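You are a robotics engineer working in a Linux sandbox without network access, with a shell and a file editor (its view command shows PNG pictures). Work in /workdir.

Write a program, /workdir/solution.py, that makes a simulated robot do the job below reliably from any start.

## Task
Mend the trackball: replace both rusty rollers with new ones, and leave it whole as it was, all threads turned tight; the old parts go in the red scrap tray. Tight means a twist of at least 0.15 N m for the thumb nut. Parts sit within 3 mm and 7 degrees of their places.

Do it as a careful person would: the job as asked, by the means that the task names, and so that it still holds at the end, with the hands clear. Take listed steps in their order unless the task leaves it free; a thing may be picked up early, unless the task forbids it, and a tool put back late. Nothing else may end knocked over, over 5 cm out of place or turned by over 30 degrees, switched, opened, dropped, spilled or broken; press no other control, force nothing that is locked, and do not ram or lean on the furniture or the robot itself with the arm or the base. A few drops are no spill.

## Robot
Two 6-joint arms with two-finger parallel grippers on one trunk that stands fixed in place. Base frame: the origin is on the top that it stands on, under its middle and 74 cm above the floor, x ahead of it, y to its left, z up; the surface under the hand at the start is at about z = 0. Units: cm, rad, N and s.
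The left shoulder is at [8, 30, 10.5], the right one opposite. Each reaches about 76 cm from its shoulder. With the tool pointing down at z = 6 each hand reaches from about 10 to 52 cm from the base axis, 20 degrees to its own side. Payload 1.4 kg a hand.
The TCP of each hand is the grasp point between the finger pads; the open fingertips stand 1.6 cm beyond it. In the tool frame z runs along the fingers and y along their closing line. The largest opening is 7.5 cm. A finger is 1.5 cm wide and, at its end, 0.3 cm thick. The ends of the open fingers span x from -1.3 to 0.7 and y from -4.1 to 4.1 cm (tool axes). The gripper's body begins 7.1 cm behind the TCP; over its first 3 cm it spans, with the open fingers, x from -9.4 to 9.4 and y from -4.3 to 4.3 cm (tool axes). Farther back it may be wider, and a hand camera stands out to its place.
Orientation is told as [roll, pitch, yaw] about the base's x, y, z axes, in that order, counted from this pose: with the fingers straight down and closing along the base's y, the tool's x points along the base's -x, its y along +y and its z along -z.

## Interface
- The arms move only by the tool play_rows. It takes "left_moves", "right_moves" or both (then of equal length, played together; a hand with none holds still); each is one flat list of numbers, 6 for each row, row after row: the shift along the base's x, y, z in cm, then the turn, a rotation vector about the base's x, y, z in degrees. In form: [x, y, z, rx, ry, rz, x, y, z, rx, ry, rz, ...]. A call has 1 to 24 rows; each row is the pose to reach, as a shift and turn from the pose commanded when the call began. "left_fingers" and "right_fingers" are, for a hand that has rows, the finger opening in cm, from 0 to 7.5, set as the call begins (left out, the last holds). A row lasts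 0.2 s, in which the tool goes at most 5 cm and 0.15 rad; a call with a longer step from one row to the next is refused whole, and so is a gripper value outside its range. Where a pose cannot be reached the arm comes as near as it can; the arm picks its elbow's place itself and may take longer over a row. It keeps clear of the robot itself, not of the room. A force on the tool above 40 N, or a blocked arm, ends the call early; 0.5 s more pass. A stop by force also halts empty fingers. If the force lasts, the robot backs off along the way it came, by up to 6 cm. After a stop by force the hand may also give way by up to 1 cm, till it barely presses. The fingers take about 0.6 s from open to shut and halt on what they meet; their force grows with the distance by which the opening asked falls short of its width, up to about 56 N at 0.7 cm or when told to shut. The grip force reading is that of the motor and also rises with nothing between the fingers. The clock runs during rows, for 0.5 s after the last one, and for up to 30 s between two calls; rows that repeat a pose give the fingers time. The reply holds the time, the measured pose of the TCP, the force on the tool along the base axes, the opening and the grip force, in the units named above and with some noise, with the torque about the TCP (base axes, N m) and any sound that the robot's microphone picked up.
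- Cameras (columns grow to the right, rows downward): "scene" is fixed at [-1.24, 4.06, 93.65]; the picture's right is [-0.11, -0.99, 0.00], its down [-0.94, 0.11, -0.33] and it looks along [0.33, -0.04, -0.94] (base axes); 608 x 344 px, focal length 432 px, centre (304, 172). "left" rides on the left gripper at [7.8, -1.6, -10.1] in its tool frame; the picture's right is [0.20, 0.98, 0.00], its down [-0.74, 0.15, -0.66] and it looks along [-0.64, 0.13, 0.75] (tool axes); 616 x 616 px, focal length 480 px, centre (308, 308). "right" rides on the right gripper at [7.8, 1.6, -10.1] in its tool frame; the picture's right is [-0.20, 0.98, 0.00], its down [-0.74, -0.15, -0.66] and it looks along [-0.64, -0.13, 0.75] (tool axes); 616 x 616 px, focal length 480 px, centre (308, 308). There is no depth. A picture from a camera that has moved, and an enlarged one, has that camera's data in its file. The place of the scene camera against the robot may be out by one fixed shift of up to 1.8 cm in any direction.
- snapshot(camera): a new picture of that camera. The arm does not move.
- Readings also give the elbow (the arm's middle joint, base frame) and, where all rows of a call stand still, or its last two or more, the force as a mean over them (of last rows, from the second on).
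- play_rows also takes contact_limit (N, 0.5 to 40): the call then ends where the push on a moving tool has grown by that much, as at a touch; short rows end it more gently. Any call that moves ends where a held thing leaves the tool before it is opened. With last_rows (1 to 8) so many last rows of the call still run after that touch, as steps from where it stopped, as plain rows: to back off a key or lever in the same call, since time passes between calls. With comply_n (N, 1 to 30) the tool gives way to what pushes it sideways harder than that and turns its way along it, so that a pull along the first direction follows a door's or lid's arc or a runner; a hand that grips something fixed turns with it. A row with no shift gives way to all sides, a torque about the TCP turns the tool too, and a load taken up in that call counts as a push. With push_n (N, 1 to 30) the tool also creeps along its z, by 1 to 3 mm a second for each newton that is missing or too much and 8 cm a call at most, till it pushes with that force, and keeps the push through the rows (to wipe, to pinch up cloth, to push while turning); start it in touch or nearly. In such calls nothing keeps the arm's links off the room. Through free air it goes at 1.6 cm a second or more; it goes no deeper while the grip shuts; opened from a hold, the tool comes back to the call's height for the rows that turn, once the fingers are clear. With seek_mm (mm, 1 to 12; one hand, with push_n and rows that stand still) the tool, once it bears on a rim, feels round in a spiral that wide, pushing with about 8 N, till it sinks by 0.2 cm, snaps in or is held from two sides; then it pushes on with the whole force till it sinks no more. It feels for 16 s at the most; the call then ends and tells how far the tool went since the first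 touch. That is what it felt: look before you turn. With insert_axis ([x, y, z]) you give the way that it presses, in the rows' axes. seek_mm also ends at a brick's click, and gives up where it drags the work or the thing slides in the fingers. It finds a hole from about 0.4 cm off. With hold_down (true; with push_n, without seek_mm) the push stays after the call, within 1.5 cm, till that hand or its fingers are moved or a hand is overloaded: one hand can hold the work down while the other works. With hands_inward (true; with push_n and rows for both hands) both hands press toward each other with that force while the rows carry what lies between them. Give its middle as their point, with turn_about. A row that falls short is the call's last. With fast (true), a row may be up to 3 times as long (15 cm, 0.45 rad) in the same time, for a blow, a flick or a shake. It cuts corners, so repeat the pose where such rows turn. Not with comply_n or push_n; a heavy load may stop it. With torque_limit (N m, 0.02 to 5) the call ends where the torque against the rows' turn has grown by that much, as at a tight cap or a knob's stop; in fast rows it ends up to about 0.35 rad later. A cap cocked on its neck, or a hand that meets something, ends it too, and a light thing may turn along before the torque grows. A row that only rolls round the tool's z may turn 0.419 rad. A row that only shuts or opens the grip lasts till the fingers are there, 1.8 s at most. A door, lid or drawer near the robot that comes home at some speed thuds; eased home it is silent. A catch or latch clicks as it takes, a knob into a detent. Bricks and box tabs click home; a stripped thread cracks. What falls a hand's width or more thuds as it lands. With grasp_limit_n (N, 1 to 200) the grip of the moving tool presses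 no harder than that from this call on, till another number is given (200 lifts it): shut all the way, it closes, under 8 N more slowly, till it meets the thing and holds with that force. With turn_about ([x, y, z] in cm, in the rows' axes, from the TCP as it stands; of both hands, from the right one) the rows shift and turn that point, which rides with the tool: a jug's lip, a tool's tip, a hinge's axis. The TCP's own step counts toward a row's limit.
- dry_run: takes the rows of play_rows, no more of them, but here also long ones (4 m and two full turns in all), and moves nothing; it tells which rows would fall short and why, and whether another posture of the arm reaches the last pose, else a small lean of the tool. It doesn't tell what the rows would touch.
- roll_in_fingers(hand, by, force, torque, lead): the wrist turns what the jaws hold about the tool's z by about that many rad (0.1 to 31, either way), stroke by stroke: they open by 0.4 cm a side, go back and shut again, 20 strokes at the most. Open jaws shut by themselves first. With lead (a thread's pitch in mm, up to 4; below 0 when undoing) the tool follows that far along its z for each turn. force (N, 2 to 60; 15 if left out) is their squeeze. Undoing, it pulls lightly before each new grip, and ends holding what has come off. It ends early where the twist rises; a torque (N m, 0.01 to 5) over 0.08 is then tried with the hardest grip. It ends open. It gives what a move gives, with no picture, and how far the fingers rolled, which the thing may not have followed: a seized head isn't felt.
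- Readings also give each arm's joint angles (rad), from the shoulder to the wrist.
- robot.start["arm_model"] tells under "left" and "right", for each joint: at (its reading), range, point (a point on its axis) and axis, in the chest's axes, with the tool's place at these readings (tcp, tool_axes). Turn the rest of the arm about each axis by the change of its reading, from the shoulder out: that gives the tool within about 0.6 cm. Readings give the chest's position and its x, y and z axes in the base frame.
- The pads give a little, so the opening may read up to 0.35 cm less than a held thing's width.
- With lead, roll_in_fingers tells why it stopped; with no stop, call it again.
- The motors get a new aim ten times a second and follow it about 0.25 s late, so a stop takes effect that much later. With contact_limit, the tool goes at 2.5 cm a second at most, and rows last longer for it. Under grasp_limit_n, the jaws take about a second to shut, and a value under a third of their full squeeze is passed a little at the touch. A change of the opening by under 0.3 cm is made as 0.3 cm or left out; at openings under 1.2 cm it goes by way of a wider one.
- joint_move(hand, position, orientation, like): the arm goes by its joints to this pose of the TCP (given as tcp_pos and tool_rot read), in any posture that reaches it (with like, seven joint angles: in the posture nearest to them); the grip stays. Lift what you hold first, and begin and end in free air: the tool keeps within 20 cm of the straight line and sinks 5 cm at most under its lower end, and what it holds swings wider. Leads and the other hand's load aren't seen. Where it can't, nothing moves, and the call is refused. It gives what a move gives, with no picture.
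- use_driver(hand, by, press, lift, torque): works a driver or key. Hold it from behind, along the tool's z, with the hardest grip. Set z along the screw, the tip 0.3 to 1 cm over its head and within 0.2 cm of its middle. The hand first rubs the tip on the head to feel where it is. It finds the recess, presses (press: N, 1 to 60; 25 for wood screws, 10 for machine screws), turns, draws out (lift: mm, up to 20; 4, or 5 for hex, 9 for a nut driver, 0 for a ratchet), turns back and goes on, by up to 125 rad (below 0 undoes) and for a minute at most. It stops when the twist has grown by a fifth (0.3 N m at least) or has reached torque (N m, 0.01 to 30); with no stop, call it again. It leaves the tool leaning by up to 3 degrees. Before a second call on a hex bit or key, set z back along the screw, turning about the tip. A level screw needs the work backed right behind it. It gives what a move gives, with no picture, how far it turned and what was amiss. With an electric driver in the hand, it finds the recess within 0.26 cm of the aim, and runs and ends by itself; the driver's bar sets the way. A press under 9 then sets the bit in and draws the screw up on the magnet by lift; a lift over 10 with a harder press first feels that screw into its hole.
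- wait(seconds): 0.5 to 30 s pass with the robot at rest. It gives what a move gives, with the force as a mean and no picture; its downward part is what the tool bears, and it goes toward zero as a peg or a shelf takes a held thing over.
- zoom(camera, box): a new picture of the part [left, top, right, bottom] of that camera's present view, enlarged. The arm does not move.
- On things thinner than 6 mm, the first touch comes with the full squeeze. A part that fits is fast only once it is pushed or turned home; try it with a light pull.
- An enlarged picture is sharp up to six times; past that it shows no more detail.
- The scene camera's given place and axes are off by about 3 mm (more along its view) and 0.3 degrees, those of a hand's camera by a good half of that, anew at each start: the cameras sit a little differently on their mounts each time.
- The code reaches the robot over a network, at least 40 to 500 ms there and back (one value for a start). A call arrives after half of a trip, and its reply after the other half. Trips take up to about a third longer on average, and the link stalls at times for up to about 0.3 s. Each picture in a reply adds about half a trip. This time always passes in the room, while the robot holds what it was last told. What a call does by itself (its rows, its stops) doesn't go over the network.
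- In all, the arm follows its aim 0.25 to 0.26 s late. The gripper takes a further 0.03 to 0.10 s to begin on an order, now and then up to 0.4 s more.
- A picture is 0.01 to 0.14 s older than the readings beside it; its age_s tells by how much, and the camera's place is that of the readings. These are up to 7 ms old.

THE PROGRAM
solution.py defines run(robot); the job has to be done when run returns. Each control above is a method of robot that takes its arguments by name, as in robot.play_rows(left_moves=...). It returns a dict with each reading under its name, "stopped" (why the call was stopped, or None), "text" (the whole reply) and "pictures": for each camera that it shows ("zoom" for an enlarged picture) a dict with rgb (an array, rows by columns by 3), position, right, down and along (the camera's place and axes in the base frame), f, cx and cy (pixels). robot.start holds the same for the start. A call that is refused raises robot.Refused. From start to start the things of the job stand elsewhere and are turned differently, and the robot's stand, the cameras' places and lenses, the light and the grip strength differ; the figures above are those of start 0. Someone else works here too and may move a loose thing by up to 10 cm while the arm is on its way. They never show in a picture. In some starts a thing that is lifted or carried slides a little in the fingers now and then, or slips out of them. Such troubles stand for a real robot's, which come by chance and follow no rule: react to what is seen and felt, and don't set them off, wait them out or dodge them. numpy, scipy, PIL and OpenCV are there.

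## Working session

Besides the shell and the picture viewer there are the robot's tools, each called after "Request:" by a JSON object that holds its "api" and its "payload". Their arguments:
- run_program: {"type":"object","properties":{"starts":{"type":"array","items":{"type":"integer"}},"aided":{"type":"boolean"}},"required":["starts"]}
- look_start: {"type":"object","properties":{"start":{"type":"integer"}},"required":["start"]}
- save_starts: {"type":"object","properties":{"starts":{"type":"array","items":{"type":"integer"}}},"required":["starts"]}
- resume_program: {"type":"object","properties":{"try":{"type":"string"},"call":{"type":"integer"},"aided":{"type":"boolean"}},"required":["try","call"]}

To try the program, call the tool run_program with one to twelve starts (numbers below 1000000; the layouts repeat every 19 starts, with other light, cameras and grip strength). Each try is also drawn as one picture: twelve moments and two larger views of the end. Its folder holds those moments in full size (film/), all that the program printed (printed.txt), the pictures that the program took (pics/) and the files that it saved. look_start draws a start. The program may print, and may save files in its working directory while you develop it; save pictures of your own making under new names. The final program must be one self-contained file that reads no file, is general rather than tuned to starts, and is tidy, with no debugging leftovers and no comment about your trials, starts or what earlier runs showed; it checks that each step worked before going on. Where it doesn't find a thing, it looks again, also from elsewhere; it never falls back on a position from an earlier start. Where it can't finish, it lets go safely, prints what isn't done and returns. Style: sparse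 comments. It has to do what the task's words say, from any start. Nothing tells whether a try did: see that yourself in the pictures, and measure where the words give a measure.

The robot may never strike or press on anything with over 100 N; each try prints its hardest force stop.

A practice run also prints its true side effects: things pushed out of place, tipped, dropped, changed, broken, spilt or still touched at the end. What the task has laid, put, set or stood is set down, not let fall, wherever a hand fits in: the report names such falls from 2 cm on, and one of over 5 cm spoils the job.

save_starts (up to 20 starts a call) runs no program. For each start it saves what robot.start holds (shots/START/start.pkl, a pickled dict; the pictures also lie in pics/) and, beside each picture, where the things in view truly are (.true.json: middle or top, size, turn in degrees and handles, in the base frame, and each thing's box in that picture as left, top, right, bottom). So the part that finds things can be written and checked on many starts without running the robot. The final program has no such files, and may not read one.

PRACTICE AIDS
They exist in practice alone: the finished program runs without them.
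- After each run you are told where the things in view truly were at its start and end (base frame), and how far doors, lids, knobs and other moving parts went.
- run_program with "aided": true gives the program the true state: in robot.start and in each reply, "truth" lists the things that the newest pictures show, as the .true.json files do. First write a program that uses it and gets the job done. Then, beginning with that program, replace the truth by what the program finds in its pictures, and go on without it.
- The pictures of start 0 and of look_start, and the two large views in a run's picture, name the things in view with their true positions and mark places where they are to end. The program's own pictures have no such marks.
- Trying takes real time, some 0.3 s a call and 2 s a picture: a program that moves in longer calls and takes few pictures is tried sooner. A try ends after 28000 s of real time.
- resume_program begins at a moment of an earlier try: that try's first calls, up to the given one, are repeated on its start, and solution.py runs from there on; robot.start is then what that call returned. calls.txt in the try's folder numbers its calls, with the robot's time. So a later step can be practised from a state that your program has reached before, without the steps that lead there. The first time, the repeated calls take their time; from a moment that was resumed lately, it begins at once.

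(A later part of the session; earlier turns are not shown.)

```bash
cd /workdir; cat src/d_arm.py
```

```text
# ---------------------------------------------------------------- arms

JOINTS = [0, 1, 3, 4, 5, 6]
FRICTION = np.array([4.0, 10.0, 6.0, 4.5, 5.0, 4.5]) * 1e-3
BENT = 0.35
PLAY = np.array([2.0, 4.0, 3.0, 3.0, 3.0, 3.0]) * 1e-3


def read_tool(reply, hand):
    return frame(reply[hand + "_tcp_pos"], Rotation.from_euler("xyz", reply[hand + "_tool_rot"]).as_matrix() @ DOWN)


def lever(r):
    """Turns a shift and turn about one point into those about a point r from it."""
    A = np.eye(6)
    A[:3, 3:] = np.cross(np.eye(3), r).T
    return A


def blend(a, b, step=0.12):
    n = int(np.abs((b - a) * (1.4, 1.4, 1.2, 1, 1, 0.9)).max() / step) + 1
    return [a + (b - a) * (k + 1) / n for k in range(n)]


def root(covariance):
    value, axes = np.linalg.eigh(covariance)
    return axes * np.sqrt(np.maximum(value, 1e-12))


class Arm:
    """One arm, commanded in the trackball's frame. A filter learns from pictures how its readings err."""

    def __init__(self, robot, hand):
        self.robot, self.hand, self.reply = robot, hand, robot.start
        model, chest = robot.start["arm_model"][hand], robot.start
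        body = frame(chest["chest position"], np.array(chest["chest axes"]).T)
        self.zero, self.range = np.array(model["at"])[JOINTS], np.array(model["range"])[JOINTS]
        self.points = apply(body, model["point"])[JOINTS]
        self.axes = unit(np.array(model["axis"])[JOINTS] @ body[:3, :3].T)
        self.home = body @ frame(model["tcp"], Rotation.from_matrix(np.array(model["tool_axes"]).T).as_matrix())
        self.q = self.invert(read_tool(robot.start, hand), self.zero, self.read)
        self.aim, self.way = self.q.copy(), np.zeros(6)
        self.lag = np.array([-FRICTION, FRICTION])
        self.stated_mount = inv(read_tool(robot.start, hand)) @ View(robot.start["pictures"][hand]).pose
        self.mount, self.base, self.calibrated = self.stated_mount, np.eye(4), False
        # errors: lasting joint offsets, passing ones, the stand's place, the camera's mount, the case's play
        self.error = np.zeros(27)
        self.doubt = np.diag(np.r_[0.025, 0.025, 0.03, 0.04, 0.05, 0.05, PLAY,
                                   1.0, 1.0, 0.2, 0.003, 0.003, 0.01, [0.06] * 3, [0.003] * 3, 0.04, 0.04, 0.004] ** 2)
        self.parked = self.above(frame((25, 33 * np.sign(self.points[0, 1]), 10), pointing(0)), 5)

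    @property
    def width(self):
        return self.reply[self.hand + "_width"]

    @property
    def shoulder(self):
        return apply(nudge(self.base, self.error[12:18]), self.points[0])

    def read(self, q):
        """The tool's pose as the motors tell it, and its Jacobian."""
        M, axes, points = np.eye(4), [], []
        for axis, point, angle in zip(self.axes, self.points, q - self.zero):
            axes.append(M[:3, :3] @ axis), points.append(apply(M, point))
            R = turn(axis * angle)
            M = M @ frame(point - R @ point, R)
        M = M @ self.home
        return M, np.vstack([np.cross(axes, M[:3, 3] - points).T, np.transpose(axes)])

    def true(self, q):
        M, J = self.read(q + self.error[:6] + self.error[6:12])
        B = nudge(self.base, self.error[12:18])
        return B @ M, np.vstack([B[:3, :3] @ J[:3], B[:3, :3] @ J[3:]])

    @property
    def tool(self):
        return self.true(self.q)[0]

    @property
    def lens(self):
        return nudge(self.mount, self.error[18:24])

    @staticmethod
    def invert(goal, q, model):
        weight = np.array([1, 1, 1, 20, 20, 20])
        for _ in range(30):
            M, J = model(q)
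            e, J = gap(goal, M) * weight, J * weight[:, None]
            if norm(e) < 2e-3:
                return q
            step = np.linalg.solve(J.T @ J + 0.3 * np.eye(6), J.T @ e)
            q = q + step * min(1, 0.4 / np.abs(step).max())
        return None

    def solve(self, goal, margin=0.025):
        """Joint angles that bring the tool to the goal, or None."""
        B = inv(nudge(self.base, self.error[12:18])) @ goal
        out = heading(B[:3, 3] - self.points[0])
        q = self.zero.copy()
        q[0] += out * self.axes[0, 2]
        q[5] += wrap(heading(B[:3, 1]) - np.pi / 2 - out) * self.axes[5, 2]
        q = self.invert(goal, q, self.true)
        if q is not None and q[2] > BENT and np.all((q > self.range[:, 0] + margin) & (q < self.range[:, 1] - margin)):
            return q

    def outward(self, point):
        return heading(np.asarray(point[:2]) - self.shoulder[:2])

    def upright(self, point, yaw, least=0, most=40, margin=0.04):
        """The tool's pose at a point, leant outward no more than the wrist needs, or None."""
        for lean in range(least, most + 1, 2):
            M = frame(point, pointing(yaw, rad(lean), self.outward(point)))
            if self.solve(M, margin) is not None:
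                return M

    def note(self, reply):
        self.reply = reply
        self.moved_to(self.invert(read_tool(reply, self.hand), self.aim, self.read))
        return reply

    def moved_to(self, q):
        keep = np.ones(27)
        keep[6:12] = np.exp(-norm((q - self.q) * (1, 1, 1, 1, 1, 0.3)) / 0.25)
        self.error *= keep
        self.doubt *= np.outer(keep, keep)
        self.doubt[6:12, 6:12] += np.diag(PLAY ** 2 * (1 - keep[6:12] ** 2))
        self.q = q

    def send(self, aims, opening=None, **options):
        """Plays joint aims as rows, split where a step is too long."""
        poses, last, stride = [], self.aim, 3 if options.get("fast") else 1
        for aim in aims:
            d = gap(self.read(aim)[0], self.read(last)[0])
            n = int(max(norm(d[:3]) / 4.8, norm(d[3:]) / 0.147) / stride) + 1
            poses += [last + (aim - last) * (k + 1) / n for k in range(n)]
            last = aim
        if opening is not None:
            options[self.hand + "_fingers"] = float(np.clip(opening, 0, 7.5))
        for k in range(0, len(poses), 24):
            origin = self.read(self.aim)[0]
            rows = np.array([gap(self.read(q)[0], origin) for q in poses[k:k + 24]])
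            rows[:, 3:] = np.degrees(rows[:, 3:])
            reply = self.robot.play_rows(**{self.hand + "_moves": rows.ravel().tolist()}, **options)
            self.aim = poses[k:k + 24][-1]
            self.note(reply)
            if reply["stopped"] or "out of reach" in reply["text"]:
                self.aim = self.q.copy()
                return False
        return True

    def follow(self, path, learn=True, **options):
        """Leads the joints along a path, with each aim ahead by what friction takes."""
        steps = np.diff([self.q] + list(path), axis=0)
        aims, way = [], np.zeros(6)
        for q, step in zip(path, steps):
            way = np.where(np.abs(step) > 3e-4, np.sign(step), way)
            aims.append(q + np.where(way > 0, self.lag[1], np.where(way < 0, self.lag[0], self.lag.mean(0))))
        done = self.send(aims, **options)
        if done and learn:
            for j in np.flatnonzero(np.abs(steps.sum(0)) > 0.015):
                side = int(way[j] > 0)
                self.lag[side, j] += 0.3 * np.clip(self.aim[j] - self.q[j] - self.lag[side, j], -0.006, 0.006)
        self.way = np.where(way != 0, way, self.way)
        return done

    def line(self, goal, step=2.0):
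        start = self.tool
        d = gap(goal, start)
        n = int(max(norm(d[:3]) / step, norm(d[3:]) / 0.13)) + 1
        path = [self.q]
        for k in range(n):
            path.append(self.invert(nudge(start, d * (k + 1) / n), path[-1], self.true))
            if path[-1] is None:
                raise Mishap("a place is out of the arm's reach")
        return [np.clip(q, self.range[:, 0] + 0.012, self.range[:, 1] - 0.012) for q in path[1:]]

    def slide(self, goal, step=2.0, **options):
        return self.follow(self.line(goal, step), **options)

    def lifted(self, q, height):
        """The same posture with the tool at least so high, leant outward where the arm needs it."""
        M = self.true(q)[0]
        M, across = raised(M, max(height - M[2, 3], 0)), flat(0, 0, 0, self.outward(M[:3, 3]))[:3, 1]
        for lean in np.arange(0, 1.2, 0.04):
            higher = self.invert(nudge(M, np.r_[0, 0, 0, -lean * across]), q, self.true)
            if higher is not None and higher[2] > min(BENT, q[2] - 0.01):
                return np.clip(higher, self.range[:, 0] + 0.02, self.range[:, 1] - 0.02)
        raise Mishap("the arm can't rise there")

    def above(self, goal, height):
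        q = self.solve(goal, 0.0)
        if q is None:
            raise Mishap("a place is out of the arm's reach")
        return self.lifted(q, goal[2, 3] + height)

    def settle(self, goal, within=0.04, tries=5):
        """Trims the tool's place, mostly with the wrist, whose friction leaves the finest steps."""
        push = np.zeros(6)
        for _ in range(tries):
            M, J = self.true(self.q)
            e = gap(goal, M)
            if norm(e[:3] * (1, 1, 0.3)) < within and norm(e[3:]) < 0.02 or norm(e[:3]) > 0.8:
                break
            weight = np.array([1, 1, 0.3, 2, 2, 2])
            free = np.ones(6, bool)
            for _ in range(2):
                step = np.zeros(6)
                step[free] = np.linalg.lstsq(J[:, free] * weight[:, None], e * weight, rcond=None)[0]
                free &= np.abs(step) > (0.003, 0.005, 0.004, 0, 0, 0.005)
            way = np.sign(step) * (np.abs(step) > 8e-4)
            push = np.where(way == np.sign(push), push + 0.7 * step, 1e-6 * way)
            aim = self.q + step + push + np.where(way > 0, self.lag[1], np.where(way < 0, self.lag[0], self.lag.mean(0)))
            self.send([np.clip(aim, self.range[:, 0] + 0.004, self.range[:, 1] - 0.004)])
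        return gap(goal, self.tool)

    def grip(self, opening, force=200):
        self.send([self.q + self.lag.mean(0)] * 2, opening, grasp_limit_n=force)
        return self.width

    def look(self):
        view = View(self.robot.snapshot(camera=self.hand)["pictures"][self.hand])
        self.moved_to(self.invert(view.pose @ inv(self.stated_mount), self.q, self.read))
        view.pose = self.lens
        view.free[int(0.78 * view.size[1]):] = 0
        for side in (-1, 1):
            P = finger_points(self.width, side)
            heel = np.array([(0.7, 2.3, -5), (0.7, 0, -5), (-5.5, 0, -5), (0.7, 2.3, -7), (0.7, 0, -7), (-5.5, 0, -7)])
            heel = (heel + (0, self.width / 2, 0)) * (1, side, 1)
            view.block(P[[0, 1, 3, 4, 5, 6, 7, 8]])
            view.block(np.vstack([P[[1, 2, 4, 7]], heel]))
        view.pose = self.tool @ self.lens
        return view

    def find_mount(self, picture):
        """Measures where the camera sits, from the open fingers in its picture."""
        view = View(picture)
        view.pose = self.stated_mount
        fit = Fit([view], fingers(self.width), np.eye(4), np.r_[[0.2] * 3, [0.002] * 3]).search()
        self.mount = inv(fit.pose) @ self.stated_mount
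        return fit.quality

    def allow(self, shift, angle, play=False):
        """Allows that the board may have been pushed so far, or the case within its play on the board."""
        H = np.zeros((27, 3))
        H[[12, 13, 17, 24, 25, 26], [0, 1, 2] * 2] = np.outer((1, play), (shift, shift, angle)).ravel()
        H[12:14, 2] = np.cross(Z * angle, self.base[:3, 3])[:2]
        self.doubt += H @ H.T

    def sensitivity(self, on_board):
        """How landmarks seem to shift and turn about their origin with each of the errors."""
        M, J = self.true(self.q)
        eye = (M @ self.lens)[:3, 3]
        J = lever(-M[:3, 3]) @ J
        return np.c_[-J, -J, -lever(-self.base[:3, 3]), -lever(-eye) @ np.kron(np.eye(2), M[:3, :3]),
                     np.eye(6)[:, [0, 1, 5]] * on_board]

    def sight(self, view, shape, on_board, least=0.35):
        """Fits landmarks in the view and corrects the arm and the view by them. None if they aren't seen."""
        H, guess = self.sensitivity(on_board), flat(*self.error[24:26], 0, self.error[26]) if on_board else HERE
        expected = H @ self.doubt @ H.T
        loose = expected + np.diag(np.r_[[0.05] * 3, [0.002] * 3] ** 2)
        fit = Fit([view], shape, guess, root(loose))
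        if len(view.edges(shape, guess)) < 40:
            return None
        if norm(loose[:3, :3]) < 0.3 ** 2:
            fit.refine()
        if fit.quality < 0.5:
            fit = Fit([view], shape, guess, root(2 * loose)).search()
        if fit.quality < least or fit.count < 40:
            return None
        prior = inv(fit.slack @ fit.slack.T)
        learnt = inv(fit.covariance) - prior
        noise = inv(learnt + 1e-3 * prior)
        seen = noise @ inv(fit.covariance) @ gap(fit.pose, guess)
        gain = self.doubt @ H.T @ inv(expected + noise)
        self.error += gain @ seen
        self.doubt = (np.eye(27) - gain @ H) @ self.doubt
        view.pose = self.tool @ self.lens
        return fit
```

```bash
cd /workdir; cat src/e_bench.py
```

```text
# ---------------------------------------------------------------- keeping track of the bench

def grid(xs, ys):
    return np.stack(np.meshgrid(xs, ys), -1).reshape(-1, 2).astype(float)


CELLS = grid(np.arange(-14, 14.1), np.arange(-36, 36.1))
CELLS = np.c_[CELLS, np.full(len(CELLS), BOARD_Z)]


class Thing:
    """A part and its pose. Seated things serve as landmarks; a lost one has to be found before it is used."""

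    def __init__(self, part, pose=None):
        self.part, self.pose = part, pose
        self.seated, self.lost = pose is not None, pose is None

    def seen_at(self, pose):
        self.pose, self.lost, self.seated = pose, False, False
        for seat in self.part.seats:
            if self.part is NUT:
                seat = raised(seat, np.clip(pose[2, 3] - LID_Z, 0, THREAD))
            shift, angle = self.part.off(pose, seat)
            if shift < 0.25 and angle < 0.08:
                self.pose, self.seated = seat, True

    def at(self, seat):
        return self.seated and norm(self.pose[:2, 3] - seat[:2, 3]) < 0.3


class Bench:
    """What is known of the things, the looks that keep it true, and safe ways for the arms between them."""

    def __init__(self, robot):
        self.robot, self.arms = robot, [Arm(robot, hand) for hand in HANDS]
        self.arm = self.load = self.held = None
        self.scene, self.clutter = HERE, np.full(len(CELLS), 0.3)
        self.cover, self.ball, self.tray = Thing(COVER, HERE), Thing(BALL, BALL_SEAT), Thing(TRAY)
        self.nuts, self.rusty = [Thing(NUT, M) for M in STUDS], [Thing(RUSTY, M) for M in SEATS]
        self.new = [Thing(NEW), Thing(NEW)]
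        self.things = [self.cover, self.ball, self.tray] + self.nuts + self.rusty + self.new

    def case(self, but=None):
        """The base and what is seated in it."""
        things = [t for t in self.things if t.seated and t is not but and not t.at(BALL_REST)
                  and not (self.cover.seated and t.part in (NEW, RUSTY))]
        return [(BASE, HERE)] + ([] if self.cover.seated else INSIDE) + [(t.part.shape, t.pose) for t in things]

    def loose(self, but=None):
        things = [t for t in self.things if t is not but and not t.lost and (not t.seated or t.at(BALL_REST))]
        return [(t.part.shape, t.pose) for t in things] + ([] if self.cover.seated else [IDLER])

    def shapes(self, but=None):
        return AROUND + self.case(but) + self.loose(but)

    def height(self, P):
        """The height of what a loose thing would lie on."""
        z = np.where(np.abs(P[:, :2]).max(1) < HALF, FLOOR_Z, ground(P))
        for thing, half, top in ((self.tray, (7.3, 4.85), TRAY_FLOOR), (self.cover, (HALF, HALF), LID_Z)):
            if not thing.lost and thing is not self.load:
                z[np.all(np.abs(apply(inv(thing.pose), P)[:, :2]) < half, 1)] = thing.pose[2, 3] + top
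        return z

    def room(self, arm, but, P):
        """How far points are from all that an arm must not touch."""
        others = [(HAND, a.true(a.parked)[0]) for a in self.arms if a is not arm]
        group = Group(self.shapes(but) + others + [LEAFLET, (TRUNK, arm.base)])
        return np.minimum(group.distance(P.reshape(-1, 3)).reshape(P.shape[:-1]), P[..., 2])

    def travel(self, goal, opening=None):
        """Takes the working arm to joint angles, no higher than it must."""
        arm, best = self.arm, None
        points = hand_points(arm.width, opening or arm.width)
        if self.load:
            points = np.vstack([points, apply(self.held, self.load.part.shape.skin)])
        for height in np.arange(min(arm.tool[2, 3], arm.true(goal)[0][2, 3]), 19, 1.5):
            level = [arm.lifted(q, height) for q in [arm.q] + blend(arm.q, goal)]
            path = blend(arm.q, level[0], 0.04) + level + level[-1:] + blend(level[-1], goal, 0.04)
            room = self.room(arm, self.load, np.array([apply(arm.true(q)[0], points) for q in level])).min(1)
            cost = np.sum(np.maximum(1.6 - room, 0) ** 2) + 0.1 * height
            if best is None or cost < best[0]:
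                best = cost, path
            if room.min() > 1.6:
                break
        if not arm.follow(best[1], opening=opening):
            raise Mishap("the arm was stopped on its way")

    def rest(self):
        if self.arm and np.abs(self.arm.q - self.arm.parked).max() > 0.1:
            self.travel(self.arm.parked)

    def use(self, arm):
        if arm is not self.arm:
            self.rest()
            self.arm = arm
        if not arm.calibrated:
            for twist in (0, 0.8, -0.8):
                self.peer((0, 0), twist, 14 if twist else 16, needed=True)
            arm.calibrated = True

    def peer(self, point, twist=0.0, height=13, needed=False):
        """A hand picture of a place from high up, or None if the hand can't get there."""
        arm = self.arm
        yaw = arm.outward(point) + twist
        for back in (3, 6, 9):
            spot = np.r_[point[:2] - back * flat(0, 0, 0, arm.outward(point))[:2, 0], height]
            goal = arm.upright(spot, yaw, 4)
            if goal is not None and self.room(arm, self.load, apply(goal, hand_points(arm.width))).min() > 2.5:
                self.travel(arm.solve(goal))
                return self.look(needed=needed)

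    def look(self, but=None, needed=False):
        """A hand picture, whose landmarks correct the arm; its screens are all things but one."""
        arm = self.arm
        view, case = arm.look(), self.case(but)
        if self.load:
            self.load.pose = arm.tool @ self.held
        others = self.loose() + ([(but.part.shape, but.pose)] if but and but.seated else [])
        view.screens = Group(others + AROUND)
        if not arm.sight(view, Group(case), False) and needed and len(view.edges(Group(case), HERE)) > 100:
            arm.allow(1.5, 0.05)
            if not arm.sight(view, Group(case), False, 0.45):
                self.follow_board()
                raise Mishap("the trackball was not where it had been")
        view.screens = Group(others + case)
        arm.sight(view, Group(AROUND), True)
        if self.load:
            self.load.pose = arm.tool @ self.held
        self.note_clutter(view)
        view.screens = Group(self.shapes(but))
        return view

    def note_clutter(self, view):
        view.screens = Group(self.shapes())
        seen = view.sees(CELLS + 0.05 * Z) & (norm(CELLS - view.pose[:3, 3], axis=1) < view.f / 12)
        self.clutter[seen] += 0.6 * (1 - view.share("bare", CELLS[seen, None]) - self.clutter[seen])

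    def scene_view(self, centre=None, half=13):
        """The scene camera's picture, enlarged round a place if one is given, less the robot's arms."""
        view = View(self.robot.snapshot(camera="scene")["pictures"]["scene"] if centre is None
                    else self.robot.start["pictures"]["scene"])
        view.pose = self.scene @ view.pose
        if centre is not None:
            uv = view.project(np.c_[centre + half * grid((-1, 1), (-1, 1)), [2] * 4])
            corners = np.r_[np.clip(uv.min(0), 0, view.size - 20), np.clip(uv.max(0), 20, view.size)]
            view = View(self.robot.zoom(camera="scene", box=[int(c) for c in corners])["pictures"]["zoom"])
            view.pose = self.scene @ view.pose
        for arm in self.arms:
            for solid in HAND.solids:
                view.block(apply(arm.tool, solid.skin()), 1)
        view.screens = Group(self.shapes())
        return view

    def rebase(self, pose):
        """Takes a pose, as the scene camera sees it, for the trackball's own."""
        self.scene = inv(pose) @ self.scene
        for arm in self.arms:
            arm.base = inv(pose) @ arm.base

    def find_board(self):
        view = self.scene_view()
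        view.screens = Group([])
        fits = detect(view, WHOLE, lambda P: np.zeros(len(P)), lambda P: norm(P[:, :2] - (33, 0), axis=1) < 24)
        if not fits:
            raise Mishap("the trackball is not to be seen")
        self.rebase(max(fits, key=lambda fit: fit.quality).pose)

    def follow_board(self):
        self.rest()
        view = self.scene_view()
        view.screens = Group([])
        fit = Fit([view], Group(AROUND + self.case()), HERE, np.array([4, 4, 0.2, 0.003, 0.003, 0.15])).search(8)
        if fit.quality > 0.4 and norm(gap(fit.pose, HERE) * (1, 1, 0, 0, 0, 20)) > 0.8:
            self.rebase(flat(*fit.pose[:2, 3], 0, heading(fit.pose[:3, 0])))
            for arm in self.arms:
                arm.allow(0.5, 0.02)
                arm.calibrated = False

    def outlooks(self, near):
        """Pictures in which to search, the handiest first."""
        if near is not None and self.arm:
            for twist in (0, 1.3, -1.3):
                yield self.peer(near, twist)
        self.rest()
        tiles = [self.scene_view(centre) for centre in grid((-13, 6), (-26, -4, 18))]
        for view in tiles:
            view.screens = Group(self.loose())
        fit = Fit(tiles, Group(AROUND + self.case()), HERE, np.r_[0.2, 0.2, 0.3, [0.004] * 3]).refine((5, 3, 2))
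        self.scene = inv(fit.pose) @ self.scene
        for view in tiles:
            view.pose = inv(fit.pose) @ view.pose
            self.note_clutter(view)
        yield from tiles
        for twist in (0, 1.4, -1.4):
            for point in np.array([(-14, -26), (-16, -10), (0, -14), (6, -28), (10, -4), (0, 0),
                                   (8, 10), (-4, 12), (-16, 6), (-12, 24), (4, 26)], float):
                if not self.load:
                    self.use(min(self.arms, key=lambda arm: norm(arm.shoulder[:2] - point)))
                yield self.peer(point, twist)

    def spot(self, view, thing):
        """The best fit of a thing anywhere in a view, other than where something else is."""
        part = thing.part
        taken = [t.pose[:3, 3] for t in self.things if t.part is part and t is not thing and not t.lost]

        def allowed(P):
            return (np.abs(P[:, 0] + 8) < 25) & (np.abs(P[:, 1]) < 44)

        view.screens = Group(self.shapes(thing))
        fits = [fit for fit in detect(view, part, self.height, allowed)
                if fit.quality > 0.52 and fit.share > 0.4
                and (part is COVER or np.mean(view.screens.distance(apply(fit.pose, part.shape.skin)) < -0.25) < 0.1)
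                and all(norm(fit.pose[:3, 3] - p) > 2 for p in taken)]
        return max(fits, key=lambda fit: fit.quality * min(fit.share, 0.7) ** 0.3, default=None)

    def hunt(self, *things):
        """Searches for those of the things that are lost."""
        lost = [t for t in things if t.lost]
        if not lost:
            return
        for view in self.outlooks(None if lost[0].pose is None else lost[0].pose[:2, 3]):
            for thing in list(lost) if view else ():
                fit = self.spot(view, thing)
                if fit:
                    thing.seen_at(fit.pose)
                    lost.remove(thing)
            if not lost:
                return
        raise Mishap(f"a {lost[0].part.name} is not to be found")

    def inspect(self, thing):
        """Measures a thing again from close by."""
        point = thing.pose[:2, 3]
        if not self.load:
            self.use(min(self.arms, key=lambda arm: norm(arm.shoulder[:2] - point)))
        any(self.peer(point, twist, height) for height in (10, 14) for twist in (0, 1, -1))
        self.locate(thing)

    def locate(self, thing, needed=False):
        """Measures a thing's pose from where the hand is."""
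        part, guess = thing.part, thing.pose
        view = self.look(thing, needed)
        fit = match(view, part, guess, part.slack(guess, (0.35, 0.35, 0.25), np.array([0.2, 0.2, 0.3]) / (1 + 5 * part.grain)))
        if not fit or fit.quality < 0.5:
            fit = self.spot(view, thing) or fit
        if not fit:
            thing.lost, thing.seated = True, False
            raise Mishap(f"a {part.name} is not where it was")
        thing.seen_at(fit.pose)
        if thing.seated:
            self.arm.sight(view, Group([(part.shape, thing.pose)]), thing.at(BALL_REST))
        else:
            thing.lost = True
            level = part.lying(*fit.pose[:2, 3], heading(fit.pose[:3, 0]), self.height(fit.pose[None, :3, 3])[0])
            thing.lost = False
            shift, angle = part.off(fit.pose, level)
            if shift < 0.3 and angle < 0.07:
                thing.pose = Fit([view], part.shape, level, part.slack(level, (0.2, 0.2, 0.08), (0.012, 0.012, 0.1))).refine((3, 2, 2)).pose
        return fit

    def check_load(self, needed=False):
        """Measures how the load sits in the hand."""
        arm, thing = self.arm, self.load
        part, view = thing.part, self.look(needed=needed)
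        view.screens = Group([])
        slack = part.slack(thing.pose, (0.1, 0.04, 0.1), (0.015, 0.03, 0.015), arm.tool[:3, :3])
        still = match(view, part, thing.pose, slack, 0.3, wide=False)
        slid = match(view, part, thing.pose, 4 * slack, 0.3)
        fit = slid if slid and (not still or slid.quality > still.quality + 0.04) else still
        if not fit or arm.width < 0.6 * part.width:
            raise Mishap(f"a {part.name} is not properly in the hand")
        thing.pose, self.held = fit.pose, inv(arm.tool) @ fit.pose
        return fit
```

```bash
cd /workdir; cat src/f_job.py
```

```text
# ---------------------------------------------------------------- the job

class Job(Bench):
    """The steps of the repair. Each starts from what is known, so it can be begun again after a mishap."""

    def stance(self, arm, thing, held, places):
        """The best of the (cost, pose) places for a thing so held, as (cost, pose, spin), or None."""
        part = thing.part
        options = [(cost, pose, spin) for cost, pose in places for spin in part.spins]
        tools = np.array([pose @ spin for _, pose, spin in options]) @ inv(held)
        twist = np.array([abs(wrap(facing(M) - arm.outward(M[:3, 3]))) for M in tools])
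        lean = np.arccos(np.clip(-tools[:, 2, 2], -1, 1))
        costs = np.array([o[0] for o in options]) + 2 * lean + 0.1 * twist ** 2
        keep = np.flatnonzero((twist < 2.1) & (lean < 0.7) & (norm(tools[:, :2, 3] - arm.shoulder[:2], axis=1) < 58))
        keep = keep[np.argsort(costs[keep])[:300]]
        if not len(keep):
            return None
        points = hand_points(part.width, part.opening)
        room = self.room(arm, thing, np.array([apply(M, points) for M in tools[keep]]))
        wanted = np.interp(points[:, 2], (-7, 0, TIP), (1.6, 0.6, 0.25))
        costs[keep] += 3 * np.maximum(1 - room / wanted, 0).max(1) ** 2
        keep = keep[room.min(1) > -0.1]
        for k in keep[np.argsort(costs[keep])]:
            if all(arm.solve(raised(tools[k], h), 0.05) is not None for h in (min(part.rise, 4.5), 0)):
                return costs[k], options[k][1], options[k][2]

    def ways(self, holds):
        return [(cost, arm, held) for arm in self.arms for cost, held in holds]

    def plan(self, thing, places, ways=None):
        """How to take a thing so that it can be put at one of the places: (cost, arm, held, spin), or None."""
        best = None
        for cost, arm, held in ways or self.ways(thing.part.holds):
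            cost += 0.3 * (arm is not self.arm)
            take = (not best or cost < best[0]) and self.stance(arm, thing, held, [(cost, thing.pose)])
            give = take and (not best or take[0] < best[0]) and self.stance(arm, thing, held, places)
            if give and (not best or take[0] + give[0] < best[0]):
                best = take[0] + give[0], arm, held, take[2]
        return best

    def vacant(self, thing, places, margin, most=16):
        """The best of the (cost, pose) places at which a thing has room."""
        skin, poses = thing.part.shape.skin, np.array([pose for _, pose in places])
        group = Group([item for item in self.shapes(thing) if item[0] is not BOARD] + [LEAFLET])
        P = skin @ poses[:, :3, :3].transpose(0, 2, 1) + poses[:, None, :3, 3]
        room = group.distance(P.reshape(-1, 3)).reshape(len(poses), -1).min(1)
        costs = np.array([cost for cost, _ in places]) + 2 * np.maximum(1 - room / margin, 0) ** 2
        for k, pose in enumerate(poses):
            under = thing.part.shape.bounds.distance(apply(inv(pose), CELLS)) < 1.2
            costs[k] += 0.3 * np.sum(self.clutter[under] ** 3)
        return [(costs[k], poses[k]) for k in np.argsort(costs) if room[k] > 0.3][:most]

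    def spots(self, thing):
        """Free places on the board at which to leave a thing."""
        part = thing.part
        if part is COVER:
            places = [(0.04 * abs(x + 2) + 0.03 * abs(y), part.lying(x, y))
                      for x, y in grid(range(-8, 9), np.r_[-30:-14, 15:31]) if (x + y) % 2 == 0]
            return self.vacant(thing, places, 1.5)
        points = [p for p in grid(range(-12, 12, 2), range(-30, 31, 2)) if np.abs(p).max() > 10]
        if part is NUT:
            places = self.vacant(thing, [(0.03 * norm(p - thing.pose[:2, 3]), part.lying(*p)) for p in points], 3.5, 6)
            return [(cost + 4 * drop, raised(pose, drop)) for cost, pose in places for drop in (0, 0.25, 0.5)]
        right = self.arms[1]
        places = [(0.03 * norm(p - (-10, -6)), part.lying(*p, right.outward(p))) for p in points if p[1] < 8]
        return [(cost + 0.2 * abs(twist), pose @ inv(part.rest) @ flat(0, 0, 0, twist) @ part.rest)
                for cost, pose in self.vacant(thing, places, 4.5, 6) for twist in (0, -0.8, 0.8, -1.55, 1.55)]

    def tray_spots(self, thing):
        places = []
        for x, y in grid(np.arange(-4.5, 4.6, 1.5), (-1.5, 0, 1.5)):
            p = apply(self.tray.pose, (x, y, TRAY_FLOOR + 0.1))
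            overhang = ground(p + np.sign(p) * (1.5, 1.5, 0)) < p[2] - 1
            for yaw in np.arange(4) * np.pi / 2 + heading(self.tray.pose[:3, 0]):
                centred = RUSTY.lying(p[0], p[1], yaw, p[2]) @ frame(0.7 * X)
                places.append((3 * overhang + 0.3 * abs(abs(x) - 3) / 3, centred))
        self.clutter[self.tray.part.shape.bounds.distance(apply(inv(self.tray.pose), CELLS)) < 1] = 0
        return self.vacant(thing, places, 1.6, 30)

    def take(self, thing, places, ways=None):
        """Picks a thing up so that it can be put at one of the places."""
        part = thing.part
        for _ in range(3):
            self.hunt(thing)
            plan, before = self.plan(thing, places, ways), thing.pose
            if not plan:
                self.inspect(thing)
                raise Mishap(f"no hand can get at a {part.name}")
            _, arm, held, spin = plan
            self.use(arm)
            grasp = spin @ inv(held)
            self.travel(arm.above(thing.pose @ grasp, 4.5), part.opening)
            self.locate(thing, thing.seated and not thing.at(BALL_REST))
            if np.dot(part.off(thing.pose, before), (1, 4)) < 0.7:
                break
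        for height in (2.0, 0.5):
            before = thing.pose
            self.descend(thing.pose @ grasp, height, 0.08)
            self.locate(thing)
            if np.dot(part.off(thing.pose, before), (1, 3)) > 1.2:
                raise Mishap(f"a {part.name} has moved")
        self.descend(thing.pose @ grasp, 0, 0.05)
        if abs(arm.grip(0, part.force) - part.width) > 0.4 and abs(arm.grip(0, part.force) - part.width) > 0.4:
            raise Mishap(f"the fingers missed a {part.name}")
        self.lift(thing, thing.pose @ spin)

    def lift(self, thing, pose):
        arm = self.arm
        self.load, self.held, thing.seated = thing, inv(arm.tool) @ pose, False
        top = raised(arm.tool, thing.part.rise)
        arm.slide(raised(arm.tool, 1.0), 0.4)
        arm.slide(top, 1.0)
        self.check_load()

    def descend(self, goal, height, within):
        goal = raised(goal, height)
        if not self.arm.slide(goal, 0.7) or norm(self.arm.settle(goal, within)[:3]) > 0.6:
            raise Mishap("the hand was stopped on its way down")

    def line_up(self, pose, stops):
        """Brings the load over a pose, then down by stages."""
        self.travel(self.arm.above(pose @ inv(self.held), self.load.part.rise))
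        self.check_load()
        for height in stops:
            self.descend(pose @ inv(self.held), height, 0.04)
            self.check_load()

    def let_go(self, pose):
        arm, thing = self.arm, self.load
        thing.pose, self.load = pose, None
        arm.grip(max(thing.part.opening, arm.width + 1))
        arm.slide(raised(arm.tool, 2.5), 0.8)
        self.locate(thing)

    def put(self, places, stops=()):
        choice = self.stance(self.arm, self.load, self.held, places)
        if not choice:
            raise Mishap(f"a {self.load.part.name} can't be put down as it is held")
        _, place, spin = choice
        self.line_up(place @ spin, stops)
        self.arm.slide(raised(place @ spin @ inv(self.held), -0.05), 0.5)
        self.let_go(place)

    def hold(self, thing, places, ways=None):
        """Sees to it that a thing is in the hand in a way that suits one of the places."""
        if self.load is thing and not self.stance(self.arm, thing, self.held, places):
            self.put(self.spots(thing))
        if self.load is not thing:
            self.take(thing, places, ways)

    def set_aside(self, thing):
        self.hold(thing, self.spots(thing))
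        self.put(self.spots(thing))

    def seat(self, thing, seat, ways=None):
        if not thing.at(seat):
            self.hold(thing, [(0, seat)], ways)
            self.put([(0, seat)], thing.part.stops)
        if not thing.at(seat):
            raise Mishap(f"a {thing.part.name} does not sit right")

    def in_tray(self, thing):
        return not thing.lost and thing is not self.load and np.all(
            np.abs(apply(inv(self.tray.pose) @ thing.pose, -0.7 * X)) < (7, 4.6, 3))

    def scrap(self, roller):
        self.hunt(self.tray, roller)
        if not self.in_tray(roller):
            self.hold(roller, self.tray_spots(roller))
            self.peer(self.tray.pose[:2, 3], 0, 9)
            self.locate(self.tray)
            self.put(self.tray_spots(roller))
        if not self.in_tray(roller):
            raise Mishap("a rusty roller is not in the tray")

    def fit_roller(self):
        """Seats one new roller, held with its disc toward the camera; one that lies the wrong way is turned first."""
        ways = self.ways(NEW.holds[:len(NEW.holds) // 2])
        seats = [seat for seat in SEATS if not any(roller.at(seat) for roller in self.new)]
        for _ in range(3):
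            rollers = [self.load] if self.load else [roller for roller in self.new if not roller.seated]
            if rollers and all(roller.lost for roller in rollers):
                self.hunt(rollers[0])
            rollers = [roller for roller in rollers if not roller.lost and not roller.seated]
            if not rollers:
                return
            choices = [(self.stance(self.arm, roller, self.held, [(0, seat)]) if self.load
                        else self.plan(roller, [(0, seat)], ways), roller, seat) for seat in seats for roller in rollers]
            choices = [(plan[0] + (seat is SEATS[1]), roller, seat) for plan, roller, seat in choices if plan]
            if choices:
                return self.seat(*min(choices, key=lambda choice: choice[0])[1:], ways)
            self.set_aside(rollers[0])
        raise Mishap("a new roller can't be brought to its bearings")

    def fit_ball(self):
        """Puts the ball back. If it has gone astray, the rollers are seen to first."""
        self.hunt(self.ball)
        if not self.ball.seated and self.ball is not self.load:
            self.seat(self.ball, BALL_REST)
            for roller in self.new:
                self.inspect(roller)
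        for _ in range(sum(not roller.seated for roller in self.new)):
            self.fit_roller()
        self.seat(self.ball, BALL_SEAT)

    # ------------------------------------------------------------ the nuts

    @staticmethod
    def span(arm, held, stud):
        """The least and the greatest yaw through which an arm can turn a nut so held."""
        out, ends = arm.outward(stud[:3, 3]), []
        for side in (-1, 1):
            twist = 0.0
            while twist < 2 and arm.solve(flat(*stud[:2, 3], LID_Z + 1, out + side * twist) @ inv(held), 0.04) is not None:
                twist += 0.1
            ends.append(out + side * (twist - 0.1))
        return ends

    def strokes(self, stud):
        """The ways to hold a nut on a stud; those that turn it farthest cost least."""
        ways = [(cost, np.diff(self.span(arm, held, stud))[0], arm, held) for cost, arm, held in self.ways(NUT.holds)]
        return [(4 + cost - span, arm, held) for cost, span, arm, held in ways if span > 1]

    def reach_nut(self, nut):
        """Sets the open fingers round a nut on its stud. Gives the hold and the ends of the stroke."""
        for _ in range(2):
            _, arm, held = min(self.strokes(nut.pose), key=lambda way: way[0] + 0.4 * (way[1] is not self.arm))
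            self.use(arm)
        yaws = self.span(arm, held, nut.pose)
        grasp = flat(0, 0, 0, np.mean(yaws)) @ inv(held)
        self.travel(arm.above(nut.pose @ grasp, 2.5), NUT.opening)
        self.gauge(nut)
        self.descend(nut.pose @ grasp, 1.2, 0.15)
        self.descend(nut.pose @ grasp, 0, 0.2)
        return held, *yaws

    def gauge(self, nut):
        """Measures how far a nut stands above the cover."""
        view = self.look(nut, True)
        fit = match(view, NUT, nut.pose, np.array([0.03, 0.03, 0.2, 0.01, 0.01, 1e-3]), 0.45)
        if fit:
            nut.pose = raised(nut.pose, fit.pose[2, 3] - nut.pose[2, 3])
        else:
            self.locate(nut)
        if not nut.seated:
            raise Mishap("a nut is not on its stud")
        return nut.pose[2, 3] - LID_Z

    def wind_back(self, nut, held, yaw, measure=False):
        """Opens the fingers and takes them back round a nut for the next stroke."""
        self.wind(nut, held, yaw, 0, 2, opening=NUT.opening, grasp_limit_n=200)
        for arm in self.arms:
            arm.allow(0.015, 0.004, play=True)
        if measure:
            self.gauge(nut)
        else:
            self.look(needed=True)
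        self.arm.settle(nut.pose @ flat(0, 0, 0, yaw) @ inv(held), 0.1, 3)
        return nut.pose[2, 3] - LID_Z

    def wind(self, nut, held, end, lead=0.0, pause=0, step=0.42, **options):
        """Turns the hand about a nut's axis to a yaw, rising by the lead. Gives the angle turned."""
        arm = self.arm
        out = arm.outward(nut.pose[:3, 3])
        start, path = out + wrap(facing(arm.tool) - out), [arm.q]
        for yaw in np.linspace(start, end, int(abs(end - start) / step) + 2)[1:]:
            pose = raised(nut.pose, (yaw - start) * lead) @ flat(0, 0, 0, yaw)
            path.append(arm.invert(pose @ inv(held), path[-1], arm.true))
        if any(q is None for q in path):
            raise Mishap("a nut can't be turned from here")
        arm.follow(path[:1] * pause + path[1:], learn=False, fast=step > 0.15, **options)
        turned = out + wrap(facing(arm.tool) - out) - start
        nut.pose = raised(nut.pose, turned * lead)
        return turned

    def stud_from_hand(self, nut):
        view = self.arm.look()
        view.screens = Group(self.loose() + AROUND + [(NUT.shape, raised(nut.pose, h)) for h in (0, 0.5)])
        fit = Fit([view], Group(self.case(nut)), HERE, np.r_[[0.2] * 3, [0.015] * 3]).search()
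        return apply(inv(self.arm.tool) @ fit.pose, nut.pose[:3, 3])

    def is_free(self, nut):
        """Pulls lightly on a gripped nut, by stages, and sees whether the case stays behind."""
        arm = self.arm
        start, before = arm.tool, self.stud_from_hand(nut)
        for rise in (0.3, 0.7):
            for _ in range(3):
                if gap(arm.tool, start)[2] < rise:
                    arm.send([arm.aim + arm.line(raised(arm.tool, 0.35))[-1] - arm.q])
            if gap(arm.tool, start)[2] < 0.6 * rise or self.stud_from_hand(nut)[2] - before[2] < 0.6 * rise:
                arm.slide(start, learn=False)
                return False
        return True

    def unscrew(self, nut):
        held, low, high = self.reach_nut(nut)
        counted = max(nut.pose[2, 3] - LID_Z, 0)
        for count in range(24):
            height = self.wind_back(nut, held, low, True)
            grasp = inv(self.arm.tool) @ nut.pose @ flat(0, 0, 0, low)
            counted += LEAD * self.wind(nut, held, high, LEAD, 2, opening=1.6 if counted < 0.07 or height < 0.05 else 2.0)
            if max(nut.pose[2, 3] - LID_Z, counted) > THREAD - 0.08 and self.is_free(nut):
                self.arm.grip(0, NUT.force)
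                return self.lift(nut, self.arm.tool @ frame(grasp[:3, 3] * (1, 0, 1), held[:3, :3]))
        raise Mishap("a nut does not come off")

    def remove_nut(self, nut):
        self.hunt(nut)
        if nut.seated:
            self.unscrew(nut)
        if self.load is nut or np.abs(nut.pose[:2, 3]).max() < HALF + 2:
            self.set_aside(nut)

    def start_nut(self, nut, stud):
        """Presses a nut on its stud and turns it till a light pull shows that the thread has caught."""
        top = raised(stud, THREAD)
        self.hold(nut, [(0, top)], self.strokes(stud))
        arm = self.arm
        for offset in ((0, 0), (0.1, 0), (-0.05, 0.09), (-0.05, -0.09)):
            low, high = self.span(arm, self.held, stud)
            start = top @ flat(*offset, 0, high)
            self.line_up(start, NUT.stops)
            self.descend(start @ inv(self.held), 0, 0.04)
            arm.slide(raised(start @ inv(self.held), -0.4), learn=False)
            nut.pose, nut.seated, self.load = top @ flat(*offset, -0.4), True, None
            self.wind(nut, self.held, low, LEAD, step=0.14)
            nut.pose = raised(top, (low - high) * LEAD)
            arm.slide(nut.pose @ flat(*offset, 0, low) @ inv(self.held), learn=False)
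            if not self.is_free(nut):
                arm.grip(NUT.opening)
                return
            self.lift(nut, arm.tool @ self.held)
        raise Mishap("a nut does not catch its thread")

    def twist_home(self):
        """Turns a gripped nut on in small steps. True once it steadily takes the wanted twist."""
        arm, twists = self.arm, [0.0] * 5
        way = -np.sign(arm.axes[5, 2])
        for count in range(50):
            if arm.q[5] * way > arm.range[5, 1] - 0.03 or arm.width < 0.85 * NUT.width:
                break
            arm.send([arm.aim + np.eye(6)[5] * 0.025 * way * (twists[-1] < TIGHT + 0.12)])
            twists.append(arm.reply[arm.hand + "_ft_torque"][2])
            if np.median(twists[-7:]) > TIGHT - 0.002 * count:
                return True
            if count > 5 and max(twists[-4:]) < 0.16:
                break
        return False

    def tighten(self, nut):
        held, low, high = self.reach_nut(nut)
        arm = self.arm
        for _ in range(20):
            nut.pose[2, 3] = max(nut.pose[2, 3], LID_Z)
            if self.wind_back(nut, held, high) > 0.14 + (high - low) * LEAD:
                self.wind(nut, held, low, LEAD, 2, opening=2.0)
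                continue
            arm.grip(0)
            self.wind(nut, held, low + 0.3, LEAD, step=0.08, torque_limit=0.12)
            if arm.reply["stopped"] and self.twist_home():
                arm.grip(0)
                arm.grip(NUT.opening)
                arm.slide(raised(arm.tool, 2.5), 0.8)
                if self.gauge(nut) > 0.22:
                    raise Mishap("a nut jams above the cover")
                return
        raise Mishap("a nut does not run down its thread")

    def fit_nut(self, nut, stud):
        self.hunt(nut)
        if not nut.seated:
            self.start_nut(nut, next(M for M in [stud] + STUDS if not any(other.at(M) for other in self.nuts)))
        self.tighten(nut)

    # ------------------------------------------------------------ the whole

    def unload(self):
        """Sets the load down without relying on how it sits in the hand."""
        arm, thing = self.arm, self.load
        choice = self.stance(arm, thing, self.held, self.spots(thing))
        if choice:
            self.travel(arm.above(choice[1] @ choice[2] @ inv(self.held), thing.part.rise))
        skin = apply(arm.tool @ self.held, thing.part.shape.skin)
        arm.slide(raised(arm.tool, 0.2 - np.min(skin[:, 2] - self.height(skin))), 0.4, contact_limit=12)
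        thing.pose, thing.lost, self.load = arm.tool @ self.held, True, None

    def recover(self, keep=True):
        """Lets go of what is not properly held and draws the hand back."""
        arm, thing = self.arm, self.load
        if thing:
            try:
                self.check_load()
            except Mishap:
                keep = False
            if arm.width < 0.6 * thing.part.width:
                thing.lost, self.load = True, None
        if self.load and not keep:
            self.draw_back()
            self.unload()
        if not self.load and arm.width < 7:
            arm.grip(arm.width + 1.2)
        self.draw_back()

    def draw_back(self):
        arm = self.arm
        arm.follow(blend(arm.q, arm.lifted(arm.q, min(arm.tool[2, 3] + 3, 12)), 0.03))

    def attempt(self, step, *things):
        """Does a step, beginning it again after a mishap. False if it can't be done."""
        for tries in range(8):
            for arm in self.arms:
                arm.allow(0.08, 0.003)
            try:
                if tries and self.arm:
                    self.recover(keep=tries % 3 > 0)
                step(*things)
                return True
            except (Mishap, self.robot.Refused) as mishap:
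                print(f"Mishap: {mishap}")
        return False

    def prepare(self):
        for arm in self.arms:
            arm.find_mount(self.robot.start["pictures"][arm.hand])
            arm.follow(blend(arm.q, arm.parked))

    def check_scrap(self, roller):
        if not roller.lost and roller is not self.load:
            self.inspect(roller)
        self.scrap(roller)

    def stand_clear(self):
        if self.load:
            self.recover(keep=False)
        self.rest()

    def steps(self):
        """The steps, each with what it gets done."""
        yield "making ready", self.prepare
        yield "finding the trackball", self.find_board
        yield "finding the tray and the new rollers", self.hunt, self.tray, *self.new
        for nut in self.nuts[::-1]:
            yield "taking the nuts off", self.remove_nut, nut
        yield "taking the cover off", self.set_aside, self.cover
        yield "taking the ball out", self.seat, self.ball, BALL_REST
        for roller in self.rusty:
            yield "scrapping the rusty rollers", self.scrap, roller
        for _ in SEATS:
            yield "fitting the new rollers", self.fit_roller
        yield "putting the ball back", self.fit_ball
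        yield "putting the cover back", self.seat, self.cover, HERE
        for nut, stud in zip(self.nuts, STUDS):
            yield "turning the nuts on tight", self.fit_nut, nut, stud
        for roller in self.rusty:
            yield "checking the scrap tray", self.check_scrap, roller


def run(robot):
    job = Job(robot)
    steps = list(job.steps())
    while steps and job.attempt(*steps[0][1:]):
        steps.pop(0)
    undone = list(dict.fromkeys(step[0] for step in steps))
    if not job.attempt(job.stand_clear):
        undone.append("moving the hands clear")
    print("Not done: " + "; ".join(undone) if undone else "The trackball is mended.")
```

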